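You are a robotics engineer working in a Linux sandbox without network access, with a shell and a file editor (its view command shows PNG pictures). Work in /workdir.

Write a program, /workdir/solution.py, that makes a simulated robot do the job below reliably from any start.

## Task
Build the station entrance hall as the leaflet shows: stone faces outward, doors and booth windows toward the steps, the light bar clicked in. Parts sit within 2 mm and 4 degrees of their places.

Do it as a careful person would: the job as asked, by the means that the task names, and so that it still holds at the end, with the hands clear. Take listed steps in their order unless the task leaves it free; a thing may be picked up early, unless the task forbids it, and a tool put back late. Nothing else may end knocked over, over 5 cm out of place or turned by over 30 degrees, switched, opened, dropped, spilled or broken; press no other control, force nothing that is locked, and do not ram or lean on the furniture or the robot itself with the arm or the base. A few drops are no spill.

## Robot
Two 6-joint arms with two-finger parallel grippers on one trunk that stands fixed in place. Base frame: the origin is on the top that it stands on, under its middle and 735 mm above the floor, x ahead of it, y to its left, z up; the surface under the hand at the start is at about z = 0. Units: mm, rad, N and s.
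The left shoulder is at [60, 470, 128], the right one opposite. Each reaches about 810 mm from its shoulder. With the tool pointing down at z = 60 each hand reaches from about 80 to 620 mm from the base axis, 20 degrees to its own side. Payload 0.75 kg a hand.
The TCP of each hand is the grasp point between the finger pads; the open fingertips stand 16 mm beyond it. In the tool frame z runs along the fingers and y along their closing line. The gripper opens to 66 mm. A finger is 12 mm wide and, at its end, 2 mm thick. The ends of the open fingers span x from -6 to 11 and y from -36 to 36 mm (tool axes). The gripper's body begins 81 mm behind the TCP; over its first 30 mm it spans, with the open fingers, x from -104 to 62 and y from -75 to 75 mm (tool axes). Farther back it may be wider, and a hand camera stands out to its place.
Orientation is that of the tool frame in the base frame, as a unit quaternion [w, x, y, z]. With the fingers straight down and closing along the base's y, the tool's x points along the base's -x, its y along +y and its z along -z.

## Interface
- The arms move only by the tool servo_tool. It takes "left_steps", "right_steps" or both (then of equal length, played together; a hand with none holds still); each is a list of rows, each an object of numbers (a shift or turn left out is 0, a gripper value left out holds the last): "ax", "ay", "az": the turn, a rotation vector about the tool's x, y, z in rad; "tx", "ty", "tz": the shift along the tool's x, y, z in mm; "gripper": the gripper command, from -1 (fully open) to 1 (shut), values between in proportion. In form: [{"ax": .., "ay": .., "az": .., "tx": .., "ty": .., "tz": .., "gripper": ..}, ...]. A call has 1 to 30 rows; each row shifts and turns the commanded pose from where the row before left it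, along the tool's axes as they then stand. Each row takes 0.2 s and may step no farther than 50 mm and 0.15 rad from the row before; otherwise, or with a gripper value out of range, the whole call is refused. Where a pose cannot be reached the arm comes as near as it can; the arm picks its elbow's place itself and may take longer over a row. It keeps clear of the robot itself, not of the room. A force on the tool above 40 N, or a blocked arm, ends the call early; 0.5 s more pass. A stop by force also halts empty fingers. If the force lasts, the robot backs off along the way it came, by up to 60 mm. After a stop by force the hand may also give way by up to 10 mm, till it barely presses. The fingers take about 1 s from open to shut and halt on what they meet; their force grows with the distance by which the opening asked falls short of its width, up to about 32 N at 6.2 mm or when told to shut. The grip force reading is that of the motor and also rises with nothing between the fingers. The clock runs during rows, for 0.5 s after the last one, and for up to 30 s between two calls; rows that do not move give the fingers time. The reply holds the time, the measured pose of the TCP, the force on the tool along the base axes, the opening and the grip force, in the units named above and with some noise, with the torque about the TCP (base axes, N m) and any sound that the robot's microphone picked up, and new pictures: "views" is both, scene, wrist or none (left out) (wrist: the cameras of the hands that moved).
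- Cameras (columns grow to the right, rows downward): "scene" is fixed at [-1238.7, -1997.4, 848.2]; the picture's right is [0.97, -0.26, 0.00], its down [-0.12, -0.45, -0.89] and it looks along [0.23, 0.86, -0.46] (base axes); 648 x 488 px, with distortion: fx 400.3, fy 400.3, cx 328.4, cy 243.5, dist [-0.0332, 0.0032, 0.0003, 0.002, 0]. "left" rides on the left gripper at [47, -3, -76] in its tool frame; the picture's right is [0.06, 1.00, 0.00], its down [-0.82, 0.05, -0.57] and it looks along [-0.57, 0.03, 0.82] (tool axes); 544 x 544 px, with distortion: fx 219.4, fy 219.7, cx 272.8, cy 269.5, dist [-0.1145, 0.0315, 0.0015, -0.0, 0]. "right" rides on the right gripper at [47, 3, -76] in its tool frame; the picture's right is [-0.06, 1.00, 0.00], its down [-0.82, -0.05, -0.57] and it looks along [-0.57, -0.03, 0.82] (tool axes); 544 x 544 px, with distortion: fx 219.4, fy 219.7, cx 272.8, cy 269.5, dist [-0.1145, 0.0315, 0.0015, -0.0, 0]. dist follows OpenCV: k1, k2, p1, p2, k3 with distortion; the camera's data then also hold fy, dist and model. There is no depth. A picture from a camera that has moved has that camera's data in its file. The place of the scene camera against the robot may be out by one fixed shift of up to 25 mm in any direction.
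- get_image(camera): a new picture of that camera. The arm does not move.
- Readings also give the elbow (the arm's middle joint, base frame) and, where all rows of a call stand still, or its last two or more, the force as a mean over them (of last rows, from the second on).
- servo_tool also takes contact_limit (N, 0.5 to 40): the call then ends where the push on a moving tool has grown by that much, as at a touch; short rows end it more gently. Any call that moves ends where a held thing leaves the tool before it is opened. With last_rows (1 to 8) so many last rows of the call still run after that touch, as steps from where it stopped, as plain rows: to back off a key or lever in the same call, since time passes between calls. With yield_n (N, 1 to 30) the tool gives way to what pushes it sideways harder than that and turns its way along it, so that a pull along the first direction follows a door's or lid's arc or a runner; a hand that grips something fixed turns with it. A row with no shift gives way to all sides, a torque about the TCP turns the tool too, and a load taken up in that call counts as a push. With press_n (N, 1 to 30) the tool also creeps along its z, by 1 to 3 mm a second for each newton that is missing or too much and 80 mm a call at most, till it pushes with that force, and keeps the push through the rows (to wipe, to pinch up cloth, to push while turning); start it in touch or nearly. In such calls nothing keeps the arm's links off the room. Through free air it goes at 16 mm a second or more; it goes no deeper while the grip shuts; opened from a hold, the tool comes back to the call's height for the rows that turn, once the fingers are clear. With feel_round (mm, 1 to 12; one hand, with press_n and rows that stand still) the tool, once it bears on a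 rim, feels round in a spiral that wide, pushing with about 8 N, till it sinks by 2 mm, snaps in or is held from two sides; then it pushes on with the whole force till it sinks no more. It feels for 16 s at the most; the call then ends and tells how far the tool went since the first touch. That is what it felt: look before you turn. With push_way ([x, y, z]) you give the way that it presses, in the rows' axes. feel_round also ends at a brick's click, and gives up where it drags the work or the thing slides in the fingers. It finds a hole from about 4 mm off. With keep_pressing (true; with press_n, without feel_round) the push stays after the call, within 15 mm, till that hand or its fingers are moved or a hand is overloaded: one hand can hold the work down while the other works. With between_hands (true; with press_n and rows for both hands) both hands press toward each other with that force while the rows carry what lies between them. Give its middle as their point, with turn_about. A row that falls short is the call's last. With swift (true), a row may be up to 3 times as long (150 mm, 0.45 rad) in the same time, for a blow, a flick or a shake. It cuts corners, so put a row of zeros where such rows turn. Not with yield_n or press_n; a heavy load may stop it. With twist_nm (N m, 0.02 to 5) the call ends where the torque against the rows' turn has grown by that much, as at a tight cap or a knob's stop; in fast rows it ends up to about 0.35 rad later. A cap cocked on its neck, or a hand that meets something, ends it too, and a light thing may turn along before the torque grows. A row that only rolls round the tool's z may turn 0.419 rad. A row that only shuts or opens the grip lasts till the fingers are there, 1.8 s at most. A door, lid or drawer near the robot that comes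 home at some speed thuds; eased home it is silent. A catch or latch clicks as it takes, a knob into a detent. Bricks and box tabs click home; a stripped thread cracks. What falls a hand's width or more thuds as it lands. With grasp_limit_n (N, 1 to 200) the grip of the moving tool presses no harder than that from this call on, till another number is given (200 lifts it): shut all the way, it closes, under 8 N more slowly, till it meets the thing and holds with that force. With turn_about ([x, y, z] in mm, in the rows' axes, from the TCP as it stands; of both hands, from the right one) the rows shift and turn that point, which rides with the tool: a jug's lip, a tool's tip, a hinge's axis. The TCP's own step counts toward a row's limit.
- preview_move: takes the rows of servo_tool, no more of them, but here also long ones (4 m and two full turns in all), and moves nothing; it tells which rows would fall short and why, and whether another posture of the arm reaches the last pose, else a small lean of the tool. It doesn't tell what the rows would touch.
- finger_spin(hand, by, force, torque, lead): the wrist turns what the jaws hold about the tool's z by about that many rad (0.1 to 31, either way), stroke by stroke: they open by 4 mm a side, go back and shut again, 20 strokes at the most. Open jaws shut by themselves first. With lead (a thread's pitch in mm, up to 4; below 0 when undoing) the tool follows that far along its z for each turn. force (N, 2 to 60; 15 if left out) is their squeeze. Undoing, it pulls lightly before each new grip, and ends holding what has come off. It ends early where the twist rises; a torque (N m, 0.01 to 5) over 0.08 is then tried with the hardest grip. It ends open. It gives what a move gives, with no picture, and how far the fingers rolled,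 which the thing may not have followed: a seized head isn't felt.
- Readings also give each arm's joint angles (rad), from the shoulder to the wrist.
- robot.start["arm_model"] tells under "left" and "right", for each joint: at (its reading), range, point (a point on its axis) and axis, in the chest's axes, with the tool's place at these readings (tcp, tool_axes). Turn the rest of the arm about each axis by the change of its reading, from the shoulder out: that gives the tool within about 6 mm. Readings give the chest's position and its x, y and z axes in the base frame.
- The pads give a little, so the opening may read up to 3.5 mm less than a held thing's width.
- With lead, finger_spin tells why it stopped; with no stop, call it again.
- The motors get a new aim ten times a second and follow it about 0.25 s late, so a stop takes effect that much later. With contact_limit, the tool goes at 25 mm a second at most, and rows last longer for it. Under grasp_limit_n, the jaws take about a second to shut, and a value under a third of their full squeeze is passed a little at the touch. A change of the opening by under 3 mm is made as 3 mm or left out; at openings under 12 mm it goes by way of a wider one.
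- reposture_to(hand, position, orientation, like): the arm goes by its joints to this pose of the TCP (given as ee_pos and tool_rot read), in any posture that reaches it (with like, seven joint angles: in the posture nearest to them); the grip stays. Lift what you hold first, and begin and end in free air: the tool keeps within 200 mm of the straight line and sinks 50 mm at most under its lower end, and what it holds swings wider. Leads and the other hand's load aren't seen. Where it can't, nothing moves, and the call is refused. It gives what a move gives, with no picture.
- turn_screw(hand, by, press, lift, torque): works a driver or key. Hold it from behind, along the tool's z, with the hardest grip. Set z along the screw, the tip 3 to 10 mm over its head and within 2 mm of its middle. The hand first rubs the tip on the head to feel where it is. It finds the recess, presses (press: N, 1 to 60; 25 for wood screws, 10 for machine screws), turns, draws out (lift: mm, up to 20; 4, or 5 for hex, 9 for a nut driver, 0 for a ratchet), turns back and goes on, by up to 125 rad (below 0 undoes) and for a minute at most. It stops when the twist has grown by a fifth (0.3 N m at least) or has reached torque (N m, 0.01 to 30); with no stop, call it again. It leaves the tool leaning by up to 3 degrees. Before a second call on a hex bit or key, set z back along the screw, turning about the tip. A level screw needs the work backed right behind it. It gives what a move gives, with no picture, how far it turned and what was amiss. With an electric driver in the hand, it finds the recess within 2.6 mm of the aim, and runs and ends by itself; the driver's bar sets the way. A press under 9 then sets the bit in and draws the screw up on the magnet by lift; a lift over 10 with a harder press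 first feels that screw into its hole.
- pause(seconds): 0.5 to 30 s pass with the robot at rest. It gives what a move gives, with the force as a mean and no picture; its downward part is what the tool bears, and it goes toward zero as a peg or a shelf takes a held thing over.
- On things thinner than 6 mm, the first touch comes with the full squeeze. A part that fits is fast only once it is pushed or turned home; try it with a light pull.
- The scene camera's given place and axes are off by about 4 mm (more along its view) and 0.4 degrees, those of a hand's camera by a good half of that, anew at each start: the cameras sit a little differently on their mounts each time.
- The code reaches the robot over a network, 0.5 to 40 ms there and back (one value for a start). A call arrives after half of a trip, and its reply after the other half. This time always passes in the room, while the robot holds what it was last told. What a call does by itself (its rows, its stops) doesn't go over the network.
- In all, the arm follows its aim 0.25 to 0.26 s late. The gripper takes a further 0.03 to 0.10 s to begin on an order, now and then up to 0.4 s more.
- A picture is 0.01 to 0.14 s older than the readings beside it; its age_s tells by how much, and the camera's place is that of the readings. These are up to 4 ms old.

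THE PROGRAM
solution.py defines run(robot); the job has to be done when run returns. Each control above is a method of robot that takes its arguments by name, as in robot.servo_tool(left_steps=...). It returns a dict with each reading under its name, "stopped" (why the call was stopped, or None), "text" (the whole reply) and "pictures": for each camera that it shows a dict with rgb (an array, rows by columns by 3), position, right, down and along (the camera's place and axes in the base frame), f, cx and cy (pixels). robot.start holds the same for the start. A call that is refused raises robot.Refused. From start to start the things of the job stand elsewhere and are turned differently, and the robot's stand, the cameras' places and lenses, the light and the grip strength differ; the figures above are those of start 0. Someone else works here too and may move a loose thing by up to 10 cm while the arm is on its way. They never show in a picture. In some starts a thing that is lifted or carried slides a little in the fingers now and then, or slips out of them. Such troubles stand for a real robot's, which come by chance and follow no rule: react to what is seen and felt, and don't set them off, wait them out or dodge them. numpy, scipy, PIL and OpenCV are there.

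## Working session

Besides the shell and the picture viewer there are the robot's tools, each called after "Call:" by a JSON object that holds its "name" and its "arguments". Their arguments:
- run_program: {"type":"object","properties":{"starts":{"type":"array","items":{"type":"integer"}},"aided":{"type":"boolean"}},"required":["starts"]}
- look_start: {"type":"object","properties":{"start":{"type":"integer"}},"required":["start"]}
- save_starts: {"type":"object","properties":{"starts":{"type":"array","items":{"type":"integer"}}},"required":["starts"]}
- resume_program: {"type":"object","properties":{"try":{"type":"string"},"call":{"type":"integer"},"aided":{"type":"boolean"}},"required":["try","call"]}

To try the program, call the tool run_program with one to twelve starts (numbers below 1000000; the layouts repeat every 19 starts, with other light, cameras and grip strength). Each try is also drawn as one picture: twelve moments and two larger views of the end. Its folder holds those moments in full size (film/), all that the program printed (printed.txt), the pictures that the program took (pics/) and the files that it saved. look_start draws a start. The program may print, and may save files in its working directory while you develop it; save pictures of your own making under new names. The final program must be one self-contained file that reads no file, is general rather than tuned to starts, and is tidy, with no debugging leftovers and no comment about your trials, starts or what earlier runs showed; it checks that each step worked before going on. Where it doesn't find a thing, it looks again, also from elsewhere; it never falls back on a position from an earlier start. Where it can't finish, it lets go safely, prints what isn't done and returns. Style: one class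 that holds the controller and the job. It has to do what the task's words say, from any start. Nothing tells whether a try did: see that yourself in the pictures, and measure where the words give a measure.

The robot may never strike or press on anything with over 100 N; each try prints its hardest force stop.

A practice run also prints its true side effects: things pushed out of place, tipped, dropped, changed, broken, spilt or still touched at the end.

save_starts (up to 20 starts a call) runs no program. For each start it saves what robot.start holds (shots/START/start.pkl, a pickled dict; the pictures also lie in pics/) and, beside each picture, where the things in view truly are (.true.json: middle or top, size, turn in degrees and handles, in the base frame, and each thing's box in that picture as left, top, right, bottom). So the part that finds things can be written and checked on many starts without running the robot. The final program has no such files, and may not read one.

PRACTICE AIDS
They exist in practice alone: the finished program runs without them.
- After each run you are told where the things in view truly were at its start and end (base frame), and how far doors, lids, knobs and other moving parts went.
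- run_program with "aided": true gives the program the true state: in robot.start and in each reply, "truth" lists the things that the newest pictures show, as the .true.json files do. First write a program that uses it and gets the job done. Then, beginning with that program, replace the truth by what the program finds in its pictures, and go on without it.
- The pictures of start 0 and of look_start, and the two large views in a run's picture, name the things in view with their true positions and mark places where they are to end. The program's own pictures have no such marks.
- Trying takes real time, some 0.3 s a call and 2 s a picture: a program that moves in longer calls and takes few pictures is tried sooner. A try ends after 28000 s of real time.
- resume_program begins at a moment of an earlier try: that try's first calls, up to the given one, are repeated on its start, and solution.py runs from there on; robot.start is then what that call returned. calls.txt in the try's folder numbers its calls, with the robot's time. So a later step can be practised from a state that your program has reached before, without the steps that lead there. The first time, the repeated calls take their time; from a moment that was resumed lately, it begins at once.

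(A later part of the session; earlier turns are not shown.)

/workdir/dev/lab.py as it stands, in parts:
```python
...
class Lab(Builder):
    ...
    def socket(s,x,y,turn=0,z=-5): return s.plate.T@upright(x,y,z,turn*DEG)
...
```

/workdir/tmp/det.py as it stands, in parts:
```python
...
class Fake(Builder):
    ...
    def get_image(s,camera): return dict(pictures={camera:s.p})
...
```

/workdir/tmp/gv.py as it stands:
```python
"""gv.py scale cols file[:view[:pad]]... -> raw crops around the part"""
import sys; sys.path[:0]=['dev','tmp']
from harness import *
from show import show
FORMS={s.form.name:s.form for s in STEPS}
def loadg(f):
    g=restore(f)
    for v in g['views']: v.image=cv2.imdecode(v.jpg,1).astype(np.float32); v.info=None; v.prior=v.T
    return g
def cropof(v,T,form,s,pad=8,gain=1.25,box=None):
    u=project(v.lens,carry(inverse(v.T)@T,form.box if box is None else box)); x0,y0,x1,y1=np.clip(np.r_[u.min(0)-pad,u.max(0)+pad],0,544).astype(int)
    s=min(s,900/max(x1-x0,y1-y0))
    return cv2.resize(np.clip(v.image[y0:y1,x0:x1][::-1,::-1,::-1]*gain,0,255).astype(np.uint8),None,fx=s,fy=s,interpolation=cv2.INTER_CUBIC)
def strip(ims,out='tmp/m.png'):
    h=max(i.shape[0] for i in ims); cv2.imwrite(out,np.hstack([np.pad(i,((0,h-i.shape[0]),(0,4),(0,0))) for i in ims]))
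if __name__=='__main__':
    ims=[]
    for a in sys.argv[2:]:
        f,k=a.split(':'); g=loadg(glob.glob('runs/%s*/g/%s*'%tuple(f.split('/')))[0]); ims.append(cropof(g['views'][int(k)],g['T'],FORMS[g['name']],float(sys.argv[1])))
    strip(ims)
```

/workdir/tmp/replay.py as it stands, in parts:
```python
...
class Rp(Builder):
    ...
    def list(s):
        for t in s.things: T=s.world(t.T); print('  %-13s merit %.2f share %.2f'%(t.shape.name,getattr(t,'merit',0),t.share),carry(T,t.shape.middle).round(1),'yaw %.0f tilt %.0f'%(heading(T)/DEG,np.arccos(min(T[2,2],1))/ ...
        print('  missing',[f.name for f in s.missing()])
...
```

View /workdir/tmp/m.png

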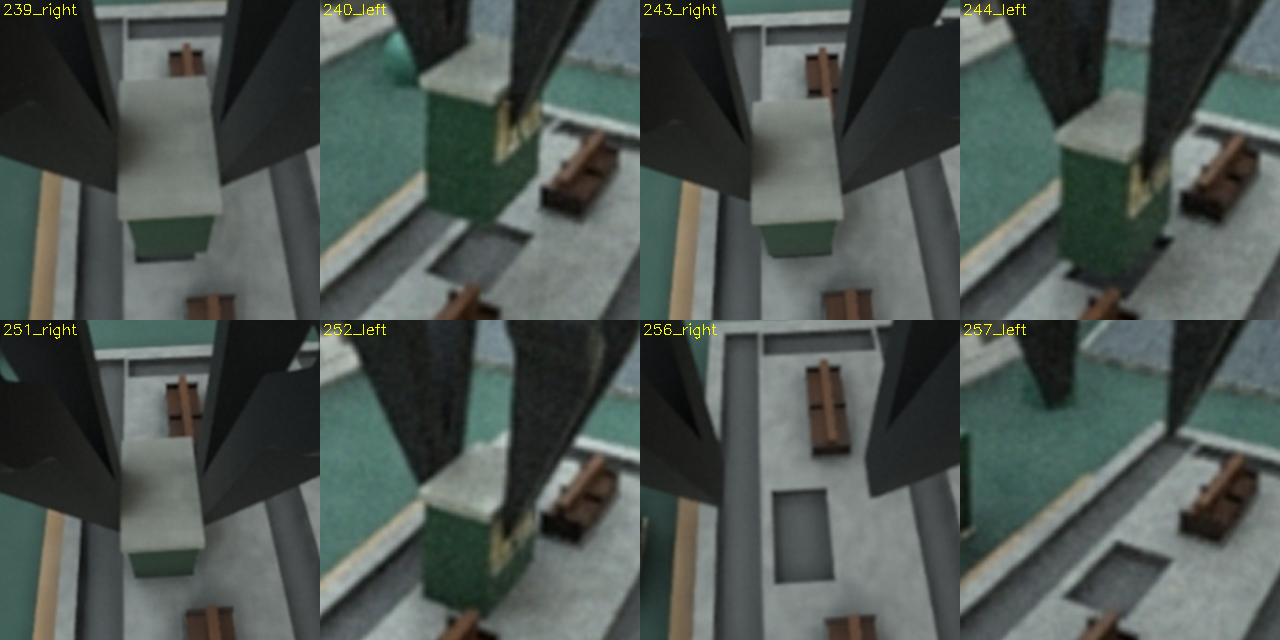

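```bash
cd /workdir
cat dev/harness.py; cat tmp/replay.py; cat tmp/calls.py; ls runs/051_start154 runs/051_start154/g 2>/dev/null | head -40; df -h . | tail -1
```

```text
"""logging, overlays, truth comparison and checkpoints around src/*"""
import glob,pickle,sys,time,os,io,traceback,resource
os.environ.setdefault('OMP_NUM_THREADS','1'); os.environ.setdefault('OPENBLAS_NUM_THREADS','1')
SRC=os.environ.get('SRC','/workdir/src')
_code=''.join(open(f).read() for f in sorted(glob.glob(SRC+'/[a-y]_*.py')))
_name='/workdir/tmp/all.py'
if os.path.basename(os.getcwd()).count('_start'):
    _name=os.path.abspath('all.py')
open(_name,'w').write(_code)
exec(compile(_code,_name,'exec'))
cv2.setNumThreads(1)
np.set_printoptions(precision=2,suppress=True,linewidth=170)
def d6(x): return np.r_[x[:3],np.degrees(x[3:])].round(2)
def s6(x): return '[%.1f %.1f %.1f | %.1f %.1f %.1f]'%tuple(d6(x))
def overlay(view,lines,s=3,pad=25,box=None):
    L=[l for l in lines if l.view is view or l.view.image is view.image]
    U=[project(view.lens,carry(inverse(l.view.T)@l.thing.T,l.points)) for l in L]
    if box is None:
        A=np.vstack(U) if U else np.array([[0,0],[544,544]]); box=np.clip(np.r_[A.min(0)-pad,A.max(0)+pad],0,544)
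    x0,y0,x1,y1=[int(v) for v in box]
    if x1-x0<8 or y1-y0<8: x0,y0,x1,y1,s=0,0,544,544,1
    s=max(1,min(s,800//max(x1-x0,y1-y0)))
    im=cv2.resize(np.ascontiguousarray(view.image[y0:y1,x0:x1,::-1]).astype(np.uint8),None,fx=s,fy=s,interpolation=cv2.INTER_CUBIC)
    for l,u in zip(L,U):
        for p,w in zip(((u-[x0,y0]+.5)*s-.5).round().astype(int),l.weight):
            cv2.circle(im,(int(p[0]),int(p[1])),1 if s>2 else 0,(0,255,0) if w>.4 else (0,0,255),-1)
    return np.ascontiguousarray(im[::-1,::-1])
NAMES={'bench':'double bench','booth':'ticket booth','side wall':'short side wall','roof':'gabled roof','turret':'clock turret'}
def _shapes():
    out={}
    for k,v in list(globals().items()):
        if k.isupper():
            if isinstance(v,Record) and hasattr(v,'planes'): out[k]=v
            elif isinstance(v,list):
                for i,w in enumerate(v):
                    if isinstance(w,Record): out['%s.%d'%(k,i)]=w
    return out
SHAPES=_shapes(); IDS={}
for k,v in SHAPES.items(): IDS.setdefault(id(v),k)
class Pk(pickle.Pickler):
    def persistent_id(s,o): return IDS.get(id(o)) if isinstance(o,Record) else None
class Upk(pickle.Unpickler):
    def persistent_load(s,k): return SHAPES[k]
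def save(o,f):
    with open(f,'wb') as h: Pk(h).dump(o)
def restore(f): return Upk(open(f,'rb')).load()
def note(r): return ' / '.join(x for x in r['text'].split('\n') if not x.startswith(('left_','right_','clock','chest','truth','right joints','left joints','left:','right:')))[:300]
LIMITS=dict(wall=600,troubles=3)
class Proxy:
    def __init__(s,robot,n=0): s.robot=robot; s.n=n; s.start=robot.start; s.Refused=robot.Refused; s.t0=time.time(); s.log=[]; s.clock=robot.start.get('clock',0); s.last=[]
    def __getattr__(s,k):
        f=getattr(s.robot,k)
        def call(**kw):
            s.n+=1
            if time.time()-s.t0>LIMITS['wall']: raise KeyboardInterrupt('wall limit')
            if time.process_time()>LIMITS.get('cpu',1e9): raise KeyboardInterrupt('cpu limit')
            try: r=f(**kw)
            except s.robot.Refused as e: print('  REFUSED',k,str(e)[:200]); raise
            s.clock=r.get('clock',s.clock)
            if r.get('truth'): s.last=r['truth']
            s.log.append((s.n,k,{a:(b if not a.endswith('steps') else len(b)) for a,b in kw.items()},{a:b for a,b in r.items() if a!='pictures'}))
            if k=='servo_tool':
                t=note(r)
                if r['stopped'] or 'heard' in t or 'click' in t or 'thud' in t or 'sound' in t or 'out of reach' in t: print('   #%d STOP/NOTE'%s.n,r['stopped'],'|',t)
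            return r
        return call
_fit=fit; LAST=[]
def fit(views,things,others,by_hue=False):
    lines=_fit(views,things,others,by_hue); LAST[:]=[views,things,lines]; return lines
class Dev(Builder):
    verbose=1
    def __init__(s,robot,resume=None):
        os.makedirs('o',exist_ok=True); s.t0=time.time(); s.verbose=1
        if resume:
            s.robot=Proxy(robot,resume[1]); s.reply=robot.start; vars(s).update(restore('/workdir/runs/%s/ck_%d.pkl'%resume))
            s.adrift=False; s.spurned=[]
            for t in s.things: t.racked=getattr(t,'racked',t.shape.high[2]>90 and not t.done)
        else: super().__init__(Proxy(robot))
    def say(s,*a): print('#%d %.0fs c%.0f'%(s.robot.n,s.robot.clock,time.process_time()),*a)
    def checkpoint(s):
        st={k:v for k,v in vars(s).items() if k not in('robot','reply','views','t0','verbose')}; st['views']=[]
        save(st,'ck_%d.pkl'%s.robot.n)
    def true_plate(s):
        n=int(os.getcwd().split('start')[-1])%19
        return upright(352,-200-100*(n in(13,14,15)),21,-90*DEG)
    def versus(s,thing):
        T=s.true_plate()@inverse(s.plate.T)@thing.T; form=thing.shape; c=carry(T,form.middle)
        C=[t for t in s.robot.last if t['name']==NAMES.get(form.name,form.name)]; tilt=np.degrees(np.arccos(np.clip(T[2,2],-1,1)))
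        at='at (%.1f %.1f %.1f) yaw %.1f tilt %.1f'%(*c,heading(T)/DEG,tilt)
        if not C: return at
        t=min(C,key=lambda t:np.linalg.norm(t['centre']-c)); m=360/form.turns if form is not DOME else 1e-3; dy=(heading(T)/DEG-t['yaw']+m/2)%m-m/2
        bad=np.linalg.norm(c-t['centre'])>4 or (abs(dy)>6 and t['tilt']<40) or abs(tilt-t['tilt'])>8
        return at+' truth %s %.0f %d'%(np.array(t['centre']),t['yaw'],t['tilt'])+' BAD'*bool(bad)
    def pics(s,tag,thing):
        views,things,lines=LAST
        for v in views:
            u=project(v.lens,carry(inverse(v.T)@thing.T,thing.shape.box)); b=np.clip(np.r_[u.min(0)-40,u.max(0)+40],0,544)
            cv2.imwrite('o/%04d_%s_%s.jpg'%(s.robot.n,tag,v.arm.name[0]),overlay(v,lines,3,box=b),[1,90])
    def dump(s,tag,thing,views):
        os.makedirs('g',exist_ok=True); W=s.plate.T@inverse(s.true_plate()); c=carry(inverse(W)@thing.T,thing.shape.middle)
        C=[t for t in s.robot.last if t['name']==NAMES.get(thing.shape.name,thing.shape.name)]; t=min(C,key=lambda t:np.linalg.norm(t['centre']-c)) if C else None
        save(dict(name=thing.shape.name,T=thing.T,W=W,truth=t,held=thing is s.right.held,goal=getattr(s,'goal',None),others=[body(b.shape,b.T) for b in s.scenery+s.things if b is not thing],
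             views=[Record(T=v.T,lens=v.lens,screens=v.screens,hand=v.arm.name,jpg=cv2.imencode('.jpg',v.image.astype(np.uint8),[1,97,cv2.IMWRITE_JPEG_SAMPLING_FACTOR,cv2.IMWRITE_JPEG_SAMPLING_FACTOR_444])[1]) for v in views]),'g/%04d_%s_%s.pkl'%(s.robot.n,tag,thing.shape.name.replace(' ','')))
    def set_up(s):
        super().set_up(); s.say('set up; missing',[f.name for f in s.missing()])
        for t in s.things: print('    %-13s merit %.2f share %.2f'%(t.shape.name,t.merit,t.share),s.versus(t))
        sd=np.sqrt(np.diag(s.doubt))
        for a in s.arms: print('   ',a.name,'joints',np.degrees(s.errors[a.slot][:6]),'base',s6(s.errors[a.slot][12:18]),'eye',s6(s.errors[a.slot][18:]),'sd',s6(sd[a.slot][18:]))
    def register(s,v):
        n=len(s.fixes); super().register(v)
        if s.verbose>2: s.say('register',v.arm.name,len(s.fixes)>n,'share %.2f n %d'%(v.share,v.count),s6(offset(v.T,v.prior)))
    def persist(s,tries,task,*args):
        n=getattr(task,'__name__','')
        if n=='install': s.checkpoint(); s.say('=== step',[t is s.pending()[0] for t in STEPS].index(True),s.pending()[0].form.name)
        elif n=='straighten': s.checkpoint(); s.say('=== step 98 final')
        elif n=='make_way' and args[0] is FRAME: s.say('=== step 99 way')
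        def counted(*a):
            try: return task(*a)
            except Trouble:
                LIMITS['seen']=LIMITS.get('seen',0)+1
                if LIMITS['seen']>LIMITS.get('total',99): traceback.print_exc(limit=0,file=sys.stdout); raise KeyboardInterrupt('too many setbacks')
                raise
        return super().persist(min(tries,LIMITS['troubles']),counted,*args)
    def straighten(s,bound):
        s.final=1; r=super().straighten(LIMITS.pop('bound',bound)); s.final=0; s.say('straight',r); return r
    def verify(s,thing): s.say('VERIFY',thing.shape.name,'share %.2f n %d'%(thing.share,thing.count)); return super().verify(thing)
    def inspect(s,thing):
        f=super().inspect(thing); s.say('inspect',thing.shape.name,'NONE' if f is None else 'merit %.2f share %.2f front %.1f '%(f.merit,f.share,f.front)+s.versus(f)); return f
    def refine(s,views,thing,info):
        T=thing.T; super().refine(views,thing,info)
        if getattr(s,'taking',0): s.say('  refine share %.2f n %d'%(thing.share,thing.count),s6(offset(thing.T,T))); s.pics('take',thing); s.dump('take',thing,views)
    def grasp(s,arm,thing,grip):
        G=thing.T@inverse(grip.hold); s.say('take',arm.name,thing.shape.name,'point',grip.point,'axis',grip.axis,'cost %.1f'%grip.cost,'tool z',G[:3,2],'x',G[:3,0]); s.taking=1
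        try: ok=super().grasp(arm,thing,grip)
        finally: s.taking=0
        s.say('  taken' if ok else '  no way','opening %.1f'%arm.opening, s6(offset(arm.hold,grip.hold)) if ok else ''); return ok
    def sights(s,views,learn=True):
        P=[v.T for v in views]; V=super().sights(views,learn); s.cams=' '.join('%.1f/%.2f'%(np.linalg.norm(v.T[:3,3]-p[:3,3]),v.share) for v,p in zip(V,P))
        low=sorted((t.share,t.count,t.shape.name[:6]) for t in s.things if t.done and t.count>15)
        if low: s.cams+=' low %.2f/%d/%s'%low[0]
        if getattr(s,'final',0) and not s.right.held:
            s.dump('final',s.things[-1],V)
            for t in s.things:
                if t.done and t.place[2,3]>50: s.say('   ',t.shape.name,'share %.2f n %d'%(t.share,t.count),s6(offset(t.T,t.place)))
        return V
    def gauge(s,thing,views,close,wide):
        T=thing.T; V=super().gauge(thing,views,close,wide); tries,q=s.trials; del s.trials; best=[t for t in tries if t.views is V][0]
        s.say('  gauge n %d(%s)'%(best.count,'+'.join('%d'%v.count for v in V)),' '.join('%s%.2f/%.1f(%.1f)'%('*'*(t is best),t.share,g,np.abs(carry(t.T,thing.shape.box)-carry(T,thing.shape.box)).max()) for t,g in zip(tries,q)),'change',s6(offset(thing.T,T)),'cams',s.cams)
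        print('          ',s.versus(thing),*(['goal',s6(offset(thing.T,s.goal))] if getattr(s,'goal',None) is not None else []))
        LAST[:]=[V,[best],best.lines]; thing.shape is BOOTH and print('    front vote %.1f'%marks(V,thing)[0]); s.pics('gauge',thing); s.dump('gauge',thing,views); return V
    def seat(s,step,base,place):
        s.goal=place; s.checkpoint()
        try: return super().seat(step,base,place)
        finally: s.goal=None
    def bring(s,arm,T,step=10,**o):
        r=super().bring(arm,T,step,**o)
        if getattr(s,'goal',None) is not None: s.say('  bring to %.1f ->'%(T[2,3]-s.goal[2,3]),s6(offset(arm.held.T,s.goal)),'F',arm.force)
        return r
    def press(s,arm,forces):
        n=len(s.robot.log); T=s.tool(arm); r=super().press(arm,forces); P=[np.array(x[3]['right_ee_pos'])-s.robot.log[n-1][3]['right_ee_pos'] for x in s.robot.log[n:]]
        s.say('  press',r,' '.join('(%.1f %.1f %.1f)F%.0f'%(*p,x[3]['right_contact_force'][2]) for p,x in zip(P,s.robot.log[n:]))); return r
    def watch(s,T,earlier=()):
        r=super().watch(T,earlier); s.say('  AGAIN from' if earlier else '  watch from',(s.blank(s.left,s.left.q).T[:3,3]-T[:3,3]).round(),len(r)); return r
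    def set_down(s,arm,T):
        s.say('set down at',T[:3,3].round(),'up',T[2,:3].round(1)); return super().set_down(arm,T)
def main(robot,job,cls=None,resume=None):
    out=sys.stdout; sys.stdout=open('log.txt','w',buffering=1); b=None
    try:
        b=(cls or Dev)(robot,resume); job(b)
    except BaseException: traceback.print_exc(file=sys.stdout); print(traceback.format_exc().strip().split('\n')[-1][:150],file=out)
    finally:
        if b is not None:
            b.say('END wall %.0f rss %d MB'%(time.time()-b.t0,resource.getrusage(0).ru_maxrss/1024)); pickle.dump(b.robot.log,open('calls.pkl','wb'))
        sys.stdout=out
class Clumsy(Dev):
    """lets go on purpose: LIMITS['drops'] = {(step, 'lift' | 'hover')}"""
    def due(s,phase):
        k=([t is s.pending()[0] for t in STEPS].index(True),phase) if s.pending() else None
        if k in LIMITS['drops'] and s.right.held is not None and s.right.held.shape is s.pending()[0].form: LIMITS['drops'].remove(k); return True
    def drop(s,arm):
        s.say('DROP',arm.held.shape.name,'from',arm.held.T[:3,3].round()); s.grip(arm,max(arm.opening+8,13)); s.robot.pause(seconds=1); s.grip(arm,0); s.check_grip(arm); s.say('  caught again')
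    def grasp(s,arm,thing,grip):
        ok=super().grasp(arm,thing,grip)
        if ok and arm is s.right and s.due('lift'): s.bring(arm,shifted(arm.held.T,Z*28)); s.drop(arm)
        return ok
    def watch(s,T,earlier=()):
        if s.due('hover'): s.drop(s.right)
        return super().watch(T,earlier)
    def install(s):
        if [t is s.pending()[0] for t in STEPS].index(True)>LIMITS.get('last',99): raise KeyboardInterrupt('done')
        return super().install()
"""offline state from the pictures of an unaided run"""
from gv import *
import json
class Rp(Builder):
    def __init__(s,run):
        s.run=run; n=int(run.split('start')[-1]); s.n=n%19; s.start=pickle.load(open(f'shots/{s.n}/start.pkl','rb')); Builder.__init__(s,s)
        s.files={int(os.path.basename(f).split('_')[0]):f for f in glob.glob(f'runs/{run}/pics/*.png') if not os.path.basename(f).startswith('000')}
        for a in s.arms: a.q=s.readings_for(a,HOMES[a.name])
    def get_image(s,camera): return {'pictures':{camera:{'rgb':cv2.imread(s.cur)[...,::-1].copy()}}}
    def goto(s,i):
        f=s.cur=s.files[i]; arm=s.right if 'right' in f else s.left; j=json.load(open(f[:-3]+'json'))
        u,_,v=np.linalg.svd(np.c_[j['right'],j['down'],j['along']]); T=frame(j['position'],u@v)@inverse(arm.mount)
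        arm.q=next(q for k in range(9) for q in [joints_of(arm.name,shifted(T,inward(arm.name,T)*k*.5))] if q is not None); return arm
    def view(s,i,reg=True):
        v=s.snap(s.goto(i))
        if reg and s.plate is not None: s.register(v)
        return v
    def begin(s,n=17):
        I=sorted(s.files)[:n]; assert s.find_plate(s.view(I[0])); s.views=[]
        for i in I[1:]:
            if 'left' in s.files[i] and not s.things: s.take_in(s.views); s.right.q=s.readings_for(s.right,HOMES['right'])
            s.views.append(s.view(i))
        s.keep_out=[]
    def world(s,T): return upright(352,-200-100*(s.n in(13,14,15)),21,-90*DEG)@inverse(s.plate.T)@T
    def list(s):
        for t in s.things: T=s.world(t.T); print('  %-13s merit %.2f share %.2f'%(t.shape.name,getattr(t,'merit',0),t.share),carry(T,t.shape.middle).round(1),'yaw %.0f tilt %.0f'%(heading(T)/DEG,np.arccos(min(T[2,2],1))/DEG))
        print('  missing',[f.name for f in s.missing()])
    def load(s,ck):
        vars(s).update(restore('runs/%s/ck_%d.pkl'%(s.run,ck))); s.right,s.left=s.arms
        s.L=pickle.load(open('runs/%s/calls.pkl'%s.run,'rb')); G=[n for n,k,kw,r in s.L if k=='get_image']; s.pic=dict(zip(G,sorted(s.files)))
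        for a in s.arms: a.held=None
    def at(s,call,reg=True):
        r=[r for n,k,kw,r in s.L if n<call and 'left_ee_pos' in r and 'left_joint angles' in r][-1]; s.read(r); return s.view(s.pic[call],reg)
    def before(s,call,n=2): return [s.at(c) for c in sorted(c for c in s.pic if c<=call)[-n:]]
    def truth(s,call,name):
        return [t for t in [r['truth'] for n,k,kw,r in s.L if n<=call and r.get('truth')][-1] if t['name']==NAMES.get(name,name)]
    def true_pose(s,t,form):
        return s.plate.T@inverse(s.world(s.plate.T))@upright(*t['centre'],t['yaw']*DEG)@frame(-form.middle)
    def loud(s,n=1):
        ap=s.appraise; s.shown=[]
        def appraise(views,form,T):
            t=ap(views,form,T); g,a=evidence(views,form,t.T[None]); W=s.world(t.T)
            print('  merit %.2f share %.2f n %d gain/area %.2f area %.0f marks %s'%(t.merit,t.share,t.count,g[0]/(a[0]+1),a[0],np.round(marks(views,t),1)),carry(W,form.middle).round(1),'yaw %.0f tilt %.0f'%(heading(W)/DEG,np.arccos(min(W[2,2],1))/DEG))
            if len(s.shown)<n: s.shown.append(np.hstack([cv2.resize(overlay(v,LAST[2],4),(420,420)) for v in LAST[0]]))
            return t
        s.appraise=appraise
    def keep(s,f): save({k:v for k,v in vars(s).items() if k not in('robot','views','start','reply','snap','gauge')},f)
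    def back(s,f):
        vars(s).update(restore(f)); s.right,s.left=s.arms; s.views=[]
    def built(s,n):
        """the first n steps stand in their places; other things of these shapes are dropped"""
        s.things=[t for t in s.things if t.shape in ()] + [t for t in s.things if all(t.shape is not x.form for x in STEPS[:n+1])]
        for st in STEPS[:n]:
            T=s.plate.T@site_of(st); s.things.append(body(st.form,T,done=st,place=T,base=s.plate,doubted=False,racked=False,merit=1,share=1,front=3))
    def hold_at(s,i,k,width,pick=lambda g:g.cost<.1):
        st=STEPS[k]; arm=s.right; s.goto(i); arm.opening=width; goals=turns_of(st.form,s.plate.T@site_of(st))
        grip,s.goal=min([(g,T) for g in grips_of(st.form) if pick(g) for T in goals],key=lambda p:np.linalg.norm(offset(s.tool(arm)@p[0].hold,p[1])[3:]))
        b=body(st.form,s.goal,done=False,racked=False,merit=1,share=1,front=3); s.things.append(b)
        arm.held,arm.hold,arm.grip,arm.width=b,grip.hold,grip,width; arm.seen=inverse(s.eye(arm))@arm.hold; s.ims=[]
    def gh(s,i,touch,half=None,j=None):
        j=j or i+1; arm=s.right; b=arm.held; goal=s.goal; form=b.shape
        s.goto(j); s.goto(i); b.T=s.tool(arm)@arm.hold
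        def sn(a): s.cur=s.files[i if a is s.right else j]; return Builder.snap(s,a)
        def ga(thing,views,c,w):
            T=thing.T; V=Builder.gauge(s,thing,views,c,w); tries,q=s.trials
            for t,g in zip(tries,q): print('    %s share %.2f n %s g %.1f'%('*' if t.views is V else ' ',t.share,[int(v.count) for v in t.views],g),s6(offset(t.T,goal)),'sd',np.sqrt(np.diag(t.spread))[:3].round(1))
            best=[t for t in tries if t.views is V][0]
            def one(v):
                u=project(v.lens,carry(inverse(v.T)@T,form.box)); c=(u.max(0)+u.min(0))/2; h=half or np.ptp(u,axis=0).max()/2+8
                return cv2.resize(overlay(v,best.lines,6,box=np.r_[c-h,c+h]),(426,426),interpolation=cv2.INTER_AREA)
            s.ims+=[one(v) for v in V]; print('    cams',['%.2f/%d'%(v.share,v.count) for v in views]); return V
        s.snap,s.gauge=sn,ga
        print(i,'prior',s6(offset(b.T,goal))); ok=s.gauge_held(arm,s.arms,touch); print('   ->',ok,s6(offset(b.T,goal)),np.round(misfit(form,b.T,goal),1),'slide %.1f'%s.slide(arm))
        del s.snap,s.gauge
    def sheet(s,ims=None,cols=3):
        ims=list(ims or s.ims); ims+=[ims[0]*0]*(-len(ims)%cols); cv2.imwrite('tmp/m.png',np.vstack([np.hstack(ims[k:k+cols]) for k in range(0,len(ims),cols)]))
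"""calls.py RUN a b names..."""
import pickle,glob,sys,numpy as np
L=pickle.load(open(glob.glob('runs/%s/calls.pkl'%sys.argv[1])[0],'rb')); a,b=int(sys.argv[2]),int(sys.argv[3])
for n,k,kw,r in L:
    if a<=n<=b:
        h='left' if any('left' in str(x) for x in kw.items()) else 'right'
        s='%d %s %s'%(n,k[:5],' '.join('%s=%s'%(x[:5],y) for x,y in kw.items()))
        if h+'_ee_pos' in r: s+=' p%s w%.1f F%s'%(np.round(r[h+'_ee_pos'],1).tolist(),r[h+'_grip_width'],np.round(r[h+'_contact_force']).astype(int).tolist())
        for t in r.get('truth') or []:
            if any(w in t['name'] for w in sys.argv[4:]): s+=' |%s %s y%s t%s'%(t['name'][-6:],[float(x) for x in t['centre']],t['yaw'],t['tilt'])
        print(s)
runs/051_start154:
all.py
calls.pkl
calls.txt
ck_1041.pkl
ck_110.pkl
ck_133.pkl
ck_154.pkl
ck_182.pkl
ck_201.pkl
ck_229.pkl
ck_246.pkl
ck_269.pkl
ck_285.pkl
ck_320.pkl
ck_335.pkl
ck_358.pkl
ck_375.pkl
ck_397.pkl
ck_415.pkl
ck_437.pkl
ck_454.pkl
ck_500.pkl
ck_514.pkl
ck_550.pkl
ck_570.pkl
ck_617.pkl
ck_633.pkl
ck_657.pkl
ck_682.pkl
ck_713.pkl
ck_733.pkl
ck_769.pkl
ck_789.pkl
ck_822.pkl
ck_841.pkl
ck_863.pkl
ck_884.pkl
ck_909.pkl
ck_93.pkl
/dev/vda        252G   11G   71G  13% /
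```

```bash
cd /workdir && ls runs/052_start188/pics | grep png | awk -F_ '$1>380 && $1<552' | tr '\n' ' '; python tmp/seq.py 052_start188 left 400 548 24 382 -200 45 50; sed -n 78,104p runs/051_start154/log.txt | cut -c1-250
```

```text
381_right.png 382_left.png 388_right.png 389_left.png 393_right.png 394_left.png 401_right.png 404_right.png 411_left.png 416_left.png 422_left.png 434_right.png 437_right.png 441_right.png 444_right.png 457_right.png 458_left.png 461_right.png 462_left.png 467_right.png 468_left.png 472_right.png 473_left.png 479_right.png 482_right.png 486_right.png 489_right.png 493_right.png 498_right.png 508_right.png 509_left.png 512_right.png 513_left.png 519_right.png 520_left.png 525_right.png 526_left.png 533_right.png 538_right.png 548_right.png 549_left.png #182 305s c95 === step 2 booth
#190 322s c98 inspect booth merit 0.87 share 0.78 front 10.4 at (53.3 -100.6 17.8) yaw -177.0 tilt 0.0 truth [  55. -101.   18.] -177 0
#190 322s c99 take right booth point [ 0  0 30] axis [0. 1. 0.] cost 0.9 tool z [-0.34 -0.01 -0.94] x [ 0.94  0.02 -0.34]
#194 332s c100   refine share 0.74 n 38 [0.4 -0.1 0.2 | 0.0 0.0 0.1]
#198 336s c100   refine share 0.64 n 45 [-0.3 -0.3 -0.1 | 0.0 0.0 -0.1]
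#200 338s c100   taken opening 18.7 [-0.1 0.0 0.2 | -0.0 -0.3 0.0]
#207 364s c101   watch from [-172.  161.  156.] 2
#209 364s c103   gauge n 67(48+19) 0.56/2.3(2.0) 0.63/2.3(4.5) *0.69/2.5(4.0) change [-0.1 -0.4 -3.6 | -1.3 -0.1 -0.5] cams 0.4/0.80 0.6/0.76 low 0.61/62/bench
           at (382.2 -198.3 52.9) yaw -90.6 tilt 1.1 truth [ 383. -197.   53.] -90 1 goal [0.1 1.4 18.9 | -0.8 0.7 -0.6]
    front vote 4.0
#211 368s c103   AGAIN from [-129.  254.  190.] 2
#213 368s c106   gauge n 80(48+13+18) 0.60/2.4(3.0) 0.64/2.3(4.7) 0.69/2.5(4.2) 0.49/2.2(4.0) 0.67/2.2(4.8) 0.69/2.4(4.2) 0.68/2.3(4.8) *0.69/2.4(4.1) 0.67/2.2(4.6) 0.68/2.5(4.2) 0.67/2.2(4.8) 0.68/2.5(4.2) 0.39/2.0(3.0) 0.67/2.2(4.9) 0.53/2.1(2.1) c
           at (382.6 -198.3 53.0) yaw -89.9 tilt 1.5 truth [ 383. -197.   53.] -90 1 goal [0.3 1.4 19.0 | -1.1 1.0 0.1]
    front vote 5.0
#214 372s c106   bring to 11.0 -> [1.1 -0.9 6.5 | -0.3 0.3 -0.4] F [ 3.4  5.  -0.6]
#215 373s c106   bring to 9.0 -> [0.3 -0.6 7.3 | 0.0 0.1 -0.2] F [ 3.4  3.4 -1.2]
#217 373s c107   gauge n 62(48+14) *0.63/2.2(0.2) 0.56/2.2(0.1) 0.62/2.2(0.2) change [-0.1 0.2 0.0 | 0.2 0.2 0.0] cams 0.5/0.79 0.6/0.77 low 0.64/59/bench
           at (382.4 -200.7 40.9) yaw -90.3 tilt 0.3 truth [ 383. -200.   41.] -90 1 goal [0.4 -0.6 6.9 | 0.3 0.1 -0.3]
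    front vote 1.1
#218 375s c107   bring to 3.5 -> [0.1 0.2 4.6 | 0.2 -0.2 0.1] F [1.3 0.7 1.1]
#219 376s c107   bring to 1.8 -> [-0.6 0.1 2.0 | 0.2 -0.1 0.1] F [-0.3 -0.1  1.5]
#220 377s c107   bring to 0.0 -> [-0.4 -0.6 1.0 | -0.0 -0.1 0.0] F [-2.5 -2.4  0.4]
#222 379s c107   press False (0.2 0.4 -1.3)F8 (0.2 0.3 -1.2)F-0
#224 379s c108   gauge n 52(42+10) *0.66/1.8(0.5) 0.63/1.8(0.7) 0.64/1.9(0.9) change [0.1 0.5 0.3 | 0.4 -0.0 0.1] cams 0.3/0.75 0.6/0.75 low 0.62/61/bench
           at (381.8 -199.7 34.4) yaw -90.4 tilt 0.7 truth [ 382. -199.   34.] -90 1 goal [-0.2 0.5 0.4 | 0.7 -0.1 -0.4]
    front vote 1.1
#229 383s c110   gauge n 57(34+22) *0.69/1.9(0.4) 0.68/1.8(0.6) 0.61/2.0(2.6) change [-0.1 0.3 0.2 | -0.1 -0.0 -0.1] cams 0.3/0.79 0.6/0.77 low 0.57/78/bench
```

View /workdir/tmp/m.png

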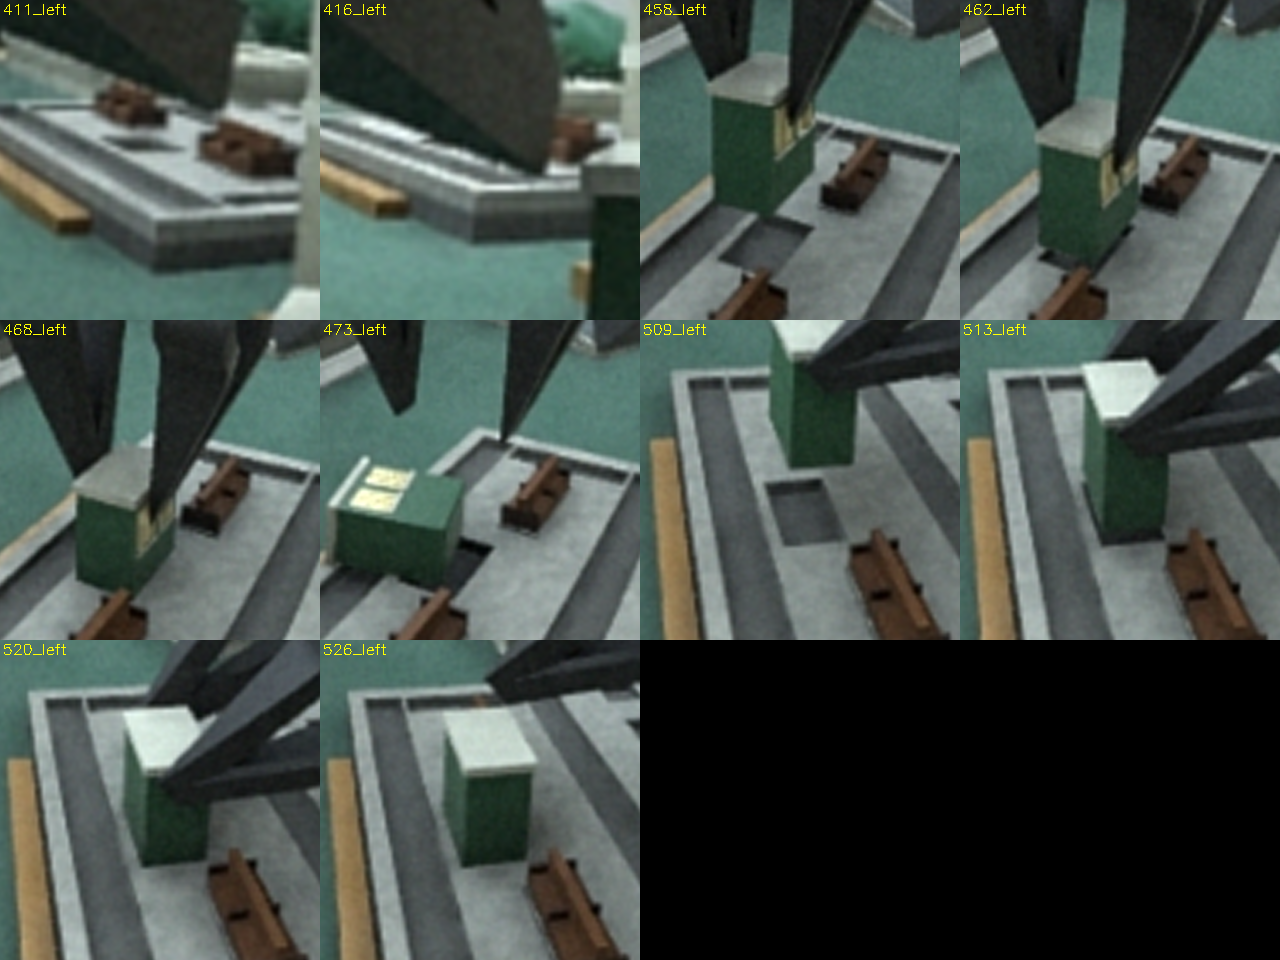

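```bash
cd /workdir && python - <<'E'
import glob,os
for run,ids in (('052_start186',(226,229,232,239,251,256)),('052_start188',(441,444,457,467,472))):
    C=[l.split() for l in open(f'runs/{run}/calls.txt')]
    G=[int(c[0]) for c in C if c[3]=='get_image']; F=sorted(int(os.path.basename(f).split('_')[0]) for f in glob.glob(f'runs/{run}/pics/*.png') if not os.path.basename(f).startswith('000'))
    m=dict(zip(F,G)); print(run,len(F),len(G),[(f,m[f]) for f in F if ids[0]-12<=f<=ids[-1]+1])
    a=m[ids[-1]]; print(' ',[(c[0],c[1],c[3][:5]) for c in C[a-34:a]])
E
grep -h -A4 "take right booth\|take left booth" runs/04[5-9]_*/log.txt runs/051_*/log.txt | grep -E "take |taken" | awk '/take /{p=$0; sub(/.*point/,"",p); sub(/ x \[.*/,"",p)} /taken/{print $6, p}' | sort -n | head -70
cat > solution.py <<'E'
def show(tag, r):
    t = [t for t in r.get('truth') or [] if 'booth' in t['name']]
    print(tag, r.get('right_grip_width'), r.get('right_gripper_force'), [(list(x['centre']), x['tilt']) for x in t])


def run(robot):
    show('start', robot.start)
    robot.get_image(camera='right'); robot.get_image(camera='left')
    show('open', robot.servo_tool(right_steps=[{'gripper': 1 - 32 / 33}]))
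    robot.get_image(camera='right'); show('seen', robot.get_image(camera='left'))
    show('up', robot.servo_tool(right_steps=[{'tz': -7.5}] * 4))
    robot.get_image(camera='right'); show('seen', robot.get_image(camera='left'))
E
```

```text
052_start186 256 256 [(218, 190), (221, 193), (226, 197), (230, 201), (239, 209), (240, 210), (243, 213), (244, 214), (251, 221), (252, 222), (256, 226), (257, 227)]
  [('193', '303.6', 'get_i'), ('194', '307.1', 'servo'), ('195', '307.2', 'previ'), ('196', '311.1', 'servo'), ('197', '311.1', 'get_i'), ('198', '312.3', 'servo'), ('199', '313.2', 'servo'), ('200', '314.3', 'servo'), ('201', '314.4', 'get_i'), ('202', '315.5', 'servo'), ('203', '316.6', 'servo'), ('204', '318.0', 'servo'), ('205', '318.2', 'previ'), ('206', '322.1', 'servo'), ('207', '322.4', 'previ'), ('208', '328.4', 'servo'), ('209', '328.5', 'get_i'), ('210', '328.5', 'get_i'), ('211', '330.7', 'servo'), ('212', '331.6', 'servo'), ('213', '331.7', 'get_i'), ('214', '331.7', 'get_i'), ('215', '333.8', 'servo'), ('216', '334.6', 'servo'), ('217', '335.5', 'servo'), ('218', '336.2', 'servo'), ('219', '337.3', 'servo'), ('220', '338.3', 'servo'), ('221', '338.3', 'get_i'), ('222', '338.3', 'get_i'), ('223', '340.5', 'servo'), ('224', '341.4', 'servo'), ('225', '342.7', 'servo'), ('226', '342.8', 'get_i')]
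052_start188 294 294 [(434, 398), (437, 401), (441, 405), (444, 408), (457, 420), (458, 421), (461, 424), (462, 425), (467, 430), (468, 431), (472, 435), (473, 436)]
  [('402', '491.4', 'servo'), ('403', '491.5', 'previ'), ('404', '493.9', 'servo'), ('405', '493.9', 'get_i'), ('406', '495.1', 'servo'), ('407', '496.2', 'servo'), ('408', '496.2', 'get_i'), ('409', '497.4', 'servo'), ('410', '498.5', 'servo'), ('411', '499.5', 'servo'), ('412', '500.4', 'servo'), ('413', '501.4', 'servo'), ('414', '502.3', 'servo'), ('415', '503.6', 'servo'), ('416', '503.8', 'previ'), ('417', '509.8', 'servo'), ('418', '510.3', 'previ'), ('419', '515.5', 'servo'), ('420', '515.5', 'get_i'), ('421', '515.5', 'get_i'), ('422', '518.0', 'servo'), ('423', '518.9', 'servo'), ('424', '518.9', 'get_i'), ('425', '519.0', 'get_i'), ('426', '521.4', 'servo'), ('427', '522.1', 'servo'), ('428', '523.3', 'servo'), ('429', '524.2', 'servo'), ('430', '524.2', 'get_i'), ('431', '524.3', 'get_i'), ('432', '526.4', 'servo'), ('433', '527.3', 'servo'), ('434', '528.7', 'servo'), ('435', '528.7', 'get_i')]
17.8  [ 0  0 30] axis [-0. -1. -0.] cost 0.5 tool z [ 0.  0. -1.]
17.8  [ 0  0 30] axis [-0. -1. -0.] cost 0.5 tool z [ 0.  0. -1.]
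17.9  [ 0  0 30] axis [-0. -1. -0.] cost 0.5 tool z [ 0.  0. -1.]
17.9  [ 0  0 30] axis [-0. -1. -0.] cost 0.5 tool z [ 0.  0. -1.]
17.9  [ 0  0 30] axis [-0. -1. -0.] cost 0.5 tool z [ 0.  0. -1.]
17.9  [ 0  0 30] axis [-0. -1. -0.] cost 0.5 tool z [ 0.  0. -1.]
17.9  [ 0  0 30] axis [0. 1. 0.] cost 0.5 tool z [ 0.  0. -1.]
17.9  [ 0  0 30] axis [0. 1. 0.] cost 0.5 tool z [ 0.  0. -1.]
17.9  [ 0  0 30] axis [0. 1. 0.] cost 0.5 tool z [ 0.  0. -1.]
17.9  [ 0  0 30] axis [0. 1. 0.] cost 0.5 tool z [ 0.  0. -1.]
17.9  [ 0  0 30] axis [0. 1. 0.] cost 0.6 tool z [-0.11  0.14 -0.98]
18.0  [ 0  0 30] axis [0. 1. 0.] cost 0.5 tool z [ 0.  0. -1.]
18.0  [ 0  0 30] axis [0. 1. 0.] cost 0.5 tool z [ 0.  0. -1.]
18.0  [ 0  0 30] axis [0. 1. 0.] cost 0.5 tool z [ 0.  0. -1.]
18.2  [ 0  0 30] axis [-0. -1. -0.] cost 0.5 tool z [ 0.  0. -1.]
18.2  [ 0  0 30] axis [-0. -1. -0.] cost 0.5 tool z [ 0.  0. -1.]
18.2  [ 0  0 30] axis [0. 1. 0.] cost 0.5 tool z [ 0.  0. -1.]
18.2  [ 0  0 30] axis [0. 1. 0.] cost 0.5 tool z [ 0.  0. -1.]
18.2  [ 0  0 30] axis [0. 1. 0.] cost 0.6 tool z [-0.02  0.17 -0.98]
18.3  [ 0  0 30] axis [0. 1. 0.] cost 0.6 tool z [-0.02  0.17 -0.98]
18.5  [ 0  0 30] axis [0. 1. 0.] cost 0.5 tool z [ 0.  0. -1.]
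18.6  [ 0  0 30] axis [-0. -1. -0.] cost 2.8 tool z [-0.59 -0.18 -0.78]
18.6  [ 0  0 30] axis [-0. -1. -0.] cost 3.5 tool z [ 0.13  0.03 -0.99]
18.6  [ 0  0 30] axis [0. 1. 0.] cost 0.6 tool z [ 0.15  0.09 -0.98]
18.7  [ 0  0 30] axis [-0. -1. -0.] cost 0.5 tool z [ 0.  0. -1.]
18.7  [ 0  0 30] axis [-0. -1. -0.] cost 3.5 tool z [ 0.13  0.03 -0.99]
18.7  [ 0  0 30] axis [0. 1. 0.] cost 0.5 tool z [ 0.  0. -1.]
18.7  [ 0  0 30] axis [0. 1. 0.] cost 0.9 tool z [-0.34 -0.01 -0.94]
18.7  [ 0  0 30] axis [0. 1. 0.] cost 0.9 tool z [-0.34 -0.01 -0.94]
18.7  [ 0  0 30] axis [0. 1. 0.] cost 2.8 tool z [ 0.6   0.15 -0.78]
18.8  [ 0  0 30] axis [-0. -1. -0.] cost 0.5 tool z [ 0.  0. -1.]
18.8  [ 0  0 30] axis [0. 1. 0.] cost 0.5 tool z [ 0.  0. -1.]
18.8  [ 0  0 30] axis [0. 1. 0.] cost 0.5 tool z [ 0.  0. -1.]
18.8  [ 0  0 30] axis [0. 1. 0.] cost 0.6 tool z [-0.11  0.14 -0.98]
18.8  [ 0  0 30] axis [0. 1. 0.] cost 0.6 tool z [-0.11  0.14 -0.98]
18.9  [ 0  0 30] axis [-0. -1. -0.] cost 0.5 tool z [ 0.  0. -1.]
18.9  [ 0  0 30] axis [-0. -1. -0.] cost 0.5 tool z [ 0.  0. -1.]
18.9  [ 0  0 30] axis [-0. -1. -0.] cost 3.5 tool z [ 0.13  0.03 -0.99]
18.9  [ 0  0 30] axis [0. 1. 0.] cost 0.5 tool z [ 0.  0. -1.]
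18.9  [ 0  0 30] axis [0. 1. 0.] cost 0.6 tool z [-0.03  0.17 -0.98]
18.9  [ 0  0 30] axis [0. 1. 0.] cost 0.9 tool z [-0.34 -0.01 -0.94]
18.9  [ 0  0 30] axis [0. 1. 0.] cost 2.8 tool z [ 0.6   0.14 -0.78]
19.0  [ 0  0 30] axis [0. 1. 0.] cost 0.5 tool z [ 0.  0. -1.]
19.0  [ 0  0 30] axis [0. 1. 0.] cost 0.5 tool z [ 0.  0. -1.]
30.7  [ 0  0 30] axis [1. 0. 0.] cost 0.4 tool z [ 0.32  0.12 -0.94]
30.7  [ 0  0 30] axis [1. 0. 0.] cost 3.0 tool z [-0.53 -0.68 -0.5 ]
30.8  [ 0  0 30] axis [-1. -0. -0.] cost 0.1 tool z [ 0.15 -0.08 -0.98]
30.8  [ 0  0 30] axis [-1. -0. -0.] cost 0.8 tool z [ 0.49  0.1  -0.87]
30.8  [ 0  0 30] axis [1. 0. 0.] cost 0.1 tool z [ 0.11  0.14 -0.98]
30.8  [ 0  0 30] axis [1. 0. 0.] cost 0.1 tool z [ 0.11  0.14 -0.98]
30.8  [ 0  0 30] axis [1. 0. 0.] cost 3.0 tool z [-0.54 -0.68 -0.5 ]
30.8  [ 0  0 30] axis [1. 0. 0.] cost 3.0 tool z [-0.55 -0.67 -0.5 ]
30.9  [ 0  0 30] axis [-1. -0. -0.] cost 0.1 tool z [ 0.15  0.09 -0.98]
31.0  [ 0  0 30] axis [1. 0. 0.] cost 0.4 tool z [ 0.32  0.12 -0.94]
```

Call:
{"name": "resume_program", "arguments": {"try": "052_start186", "call": 223, "aided": true}}

```text
start 186: the program ran to its end; ended at 343 s after 8 calls; force stops 0; side effects: none; picture: runs/053_start186/film.png
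truly, at the start (base frame, mm): window wall middle [405.0, -65.0, 59.0], turned -90.0 degrees; door wall middle [350.0, -65.0, 59.0], turned -90.0 degrees; short side wall middle [295.0, -15.0, 59.0], turned -90.0 degrees; short side wall middle [295.0, -115.0, 59.0], turned -90.0 degrees; double bench middle [144.0, -328.0, 9.0], turned 99.0 degrees; ticket booth middle [146.0, -249.0, 18.0], turned -76.0 degrees; column middle [235.0, 35.0, 62.0], turned -90.0 degrees; column middle [235.0, -5.0, 62.0], turned -90.0 degrees; column middle [235.0, -45.0, 62.0], turned -90.0 degrees; column middle [235.0, -85.0, 62.0], turned -90.0 degrees; column middle [235.0, -125.0, 62.0], turned -90.0 degrees; column middle [235.0, -165.0, 62.0], turned -90.0 degrees; ceiling frame middle [247.0, -516.0, 20.0], turned -107.0 degrees; gabled roof middle [430.0, -550.0, 31.0], turned -90.0 degrees; dome middle [475.0, -412.0, 24.0], turned -90.0 degrees; light bar middle [458.0, -300.0, 13.0], turned -90.0 degrees
truly, at the end (base frame, mm): window wall middle [405.0, -65.0, 59.0], turned -90.0 degrees; door wall middle [350.0, -65.0, 59.0], turned -90.0 degrees; short side wall middle [295.0, -15.0, 59.0], turned -90.0 degrees; double bench middle [370.0, -256.0, 25.0], turned -90.0 degrees; short side wall middle [295.0, -115.0, 59.0], turned -90.0 degrees; double bench middle [370.0, -344.0, 25.0], turned 90.0 degrees; ticket booth middle [370.0, -300.0, 30.0], turned -90.0 degrees; column middle [235.0, 35.0, 62.0], turned -90.0 degrees; column middle [235.0, -5.0, 62.0], turned -90.0 degrees; column middle [235.0, -45.0, 62.0], turned -90.0 degrees; column middle [235.0, -85.0, 62.0], turned -90.0 degrees; column middle [235.0, -125.0, 62.0], turned -90.0 degrees; column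 middle [235.0, -165.0, 62.0], turned -90.0 degrees; ceiling frame middle [247.0, -516.0, 20.0], turned -107.0 degrees; gabled roof middle [430.0, -550.0, 31.0], turned -90.0 degrees; dome middle [475.0, -412.0, 24.0], turned -90.0 degrees
start 18.1 33.0 [([382.0, -300.0, 34.0], 0)]
open 32.1 0.0 [([386.0, -300.0, 37.0], 13)]
seen None None [([386.0, -300.0, 37.0], 13)]
up 32.1 0.1 [([370.0, -300.0, 30.0], 87)]
seen None None [([370.0, -300.0, 30.0], 87)]
```

Call:
{"name": "resume_program", "arguments": {"try": "052_start188", "call": 432, "aided": true}}

```text
start 188: the program ran to its end; ended at 529 s after 8 calls; force stops 0; side effects: none; picture: runs/054_start188/film.png
truly, at the start (base frame, mm): window wall middle [405.0, 35.0, 59.0], turned -90.0 degrees; door wall middle [350.0, 35.0, 59.0], turned -90.0 degrees; short side wall middle [295.0, 85.0, 59.0], turned -90.0 degrees; short side wall middle [295.0, -15.0, 59.0], turned -90.0 degrees; ticket booth middle [448.0, 41.0, 27.0], turned -40.0 degrees; column middle [235.0, 135.0, 62.0], turned -90.0 degrees; column middle [235.0, 95.0, 62.0], turned -90.0 degrees; column middle [235.0, 55.0, 62.0], turned -90.0 degrees; column middle [235.0, 15.0, 62.0], turned -90.0 degrees; column middle [235.0, -25.0, 62.0], turned -90.0 degrees; column middle [235.0, -65.0, 62.0], turned -90.0 degrees; ceiling frame middle [275.0, -435.0, 20.0], turned -90.0 degrees; gabled roof middle [456.0, -531.0, 31.0], turned 155.0 degrees; clock turret middle [366.0, 173.0, 31.0], turned 158.0 degrees; dome middle [231.0, -314.0, 24.0], turned -10.0 degrees; light bar middle [458.0, -200.0, 13.0], turned -90.0 degrees
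truly, at the end (base frame, mm): window wall middle [405.0, 35.0, 59.0], turned -90.0 degrees; door wall middle [350.0, 35.0, 59.0], turned -90.0 degrees; short side wall middle [295.0, 85.0, 59.0], turned -90.0 degrees; double bench middle [369.0, -245.0, 25.0], turned -90.0 degrees; short side wall middle [295.0, -15.0, 59.0], turned -90.0 degrees; double bench middle [369.0, -157.0, 25.0], turned 90.0 degrees; ticket booth middle [394.0, -201.0, 30.0], turned -90.0 degrees; column middle [235.0, 135.0, 62.0], turned -90.0 degrees; column middle [235.0, 95.0, 62.0], turned -90.0 degrees; column middle [235.0, 55.0, 62.0], turned -90.0 degrees; column middle [235.0, 15.0, 62.0], turned -90.0 degrees; column middle [235.0, -25.0, 62.0], turned -90.0 degrees; column middle [235.0, -65.0, 62.0], turned -90.0 degrees; ceiling frame middle [275.0, -435.0, 20.0], turned -90.0 degrees; gabled roof middle [456.0, -531.0, 31.0], turned 155.0 degrees; dome middle [231.0, -314.0, 24.0], turned -10.0 degrees
start 18.6 31.4 [([382.0, -201.0, 34.0], 2)]
open 32.5 0.0 [([378.0, -200.0, 36.0], 10)]
seen None None [([378.0, -200.0, 36.0], 10)]
up 32.5 0.0 [([394.0, -201.0, 30.0], 87)]
seen None None [([394.0, -201.0, 30.0], 87)]
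```

```bash
cd /workdir && cat > solution.py <<'E'
def show(tag, r):
    t = [t for t in r.get('truth') or [] if 'booth' in t['name']]
    print(tag, r.get('right_grip_width'), r.get('right_gripper_force'), [(list(x['centre']), x['tilt']) for x in t])


def run(robot):
    robot.get_image(camera='left')
    show('ease', robot.servo_tool(right_steps=[{'gripper': 1}, {'tz': 0}, {'tz': 0}], grasp_limit_n=4))
    show('crack', robot.servo_tool(right_steps=[{'gripper': 1 - 23 / 33}]))
    show('open', robot.servo_tool(right_steps=[{'gripper': 1 - 32 / 33}]))
    robot.get_image(camera='right'); robot.get_image(camera='left')
    show('up', robot.servo_tool(right_steps=[{'tz': -7.5}] * 4))
E
python - <<'E'
import cv2,glob,numpy as np
ims=[]
for r in ('053_start186','054_start188'):
    F=sorted(glob.glob(f'/workdir/runs/{r}/pics/*right.png')); print(F)
    ims.append(np.hstack([cv2.resize(cv2.imread(f)[130:330,172:372],None,fx=2.1,fy=2.1,interpolation=cv2.INTER_CUBIC) for f in F[-3:]]))
cv2.imwrite('/workdir/tmp/m.png',np.vstack(ims))
E
```

```text
['/workdir/runs/053_start186/pics/255_right.png', '/workdir/runs/053_start186/pics/258_right.png', '/workdir/runs/053_start186/pics/261_right.png']
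['/workdir/runs/054_start188/pics/471_right.png', '/workdir/runs/054_start188/pics/474_right.png', '/workdir/runs/054_start188/pics/477_right.png']
```

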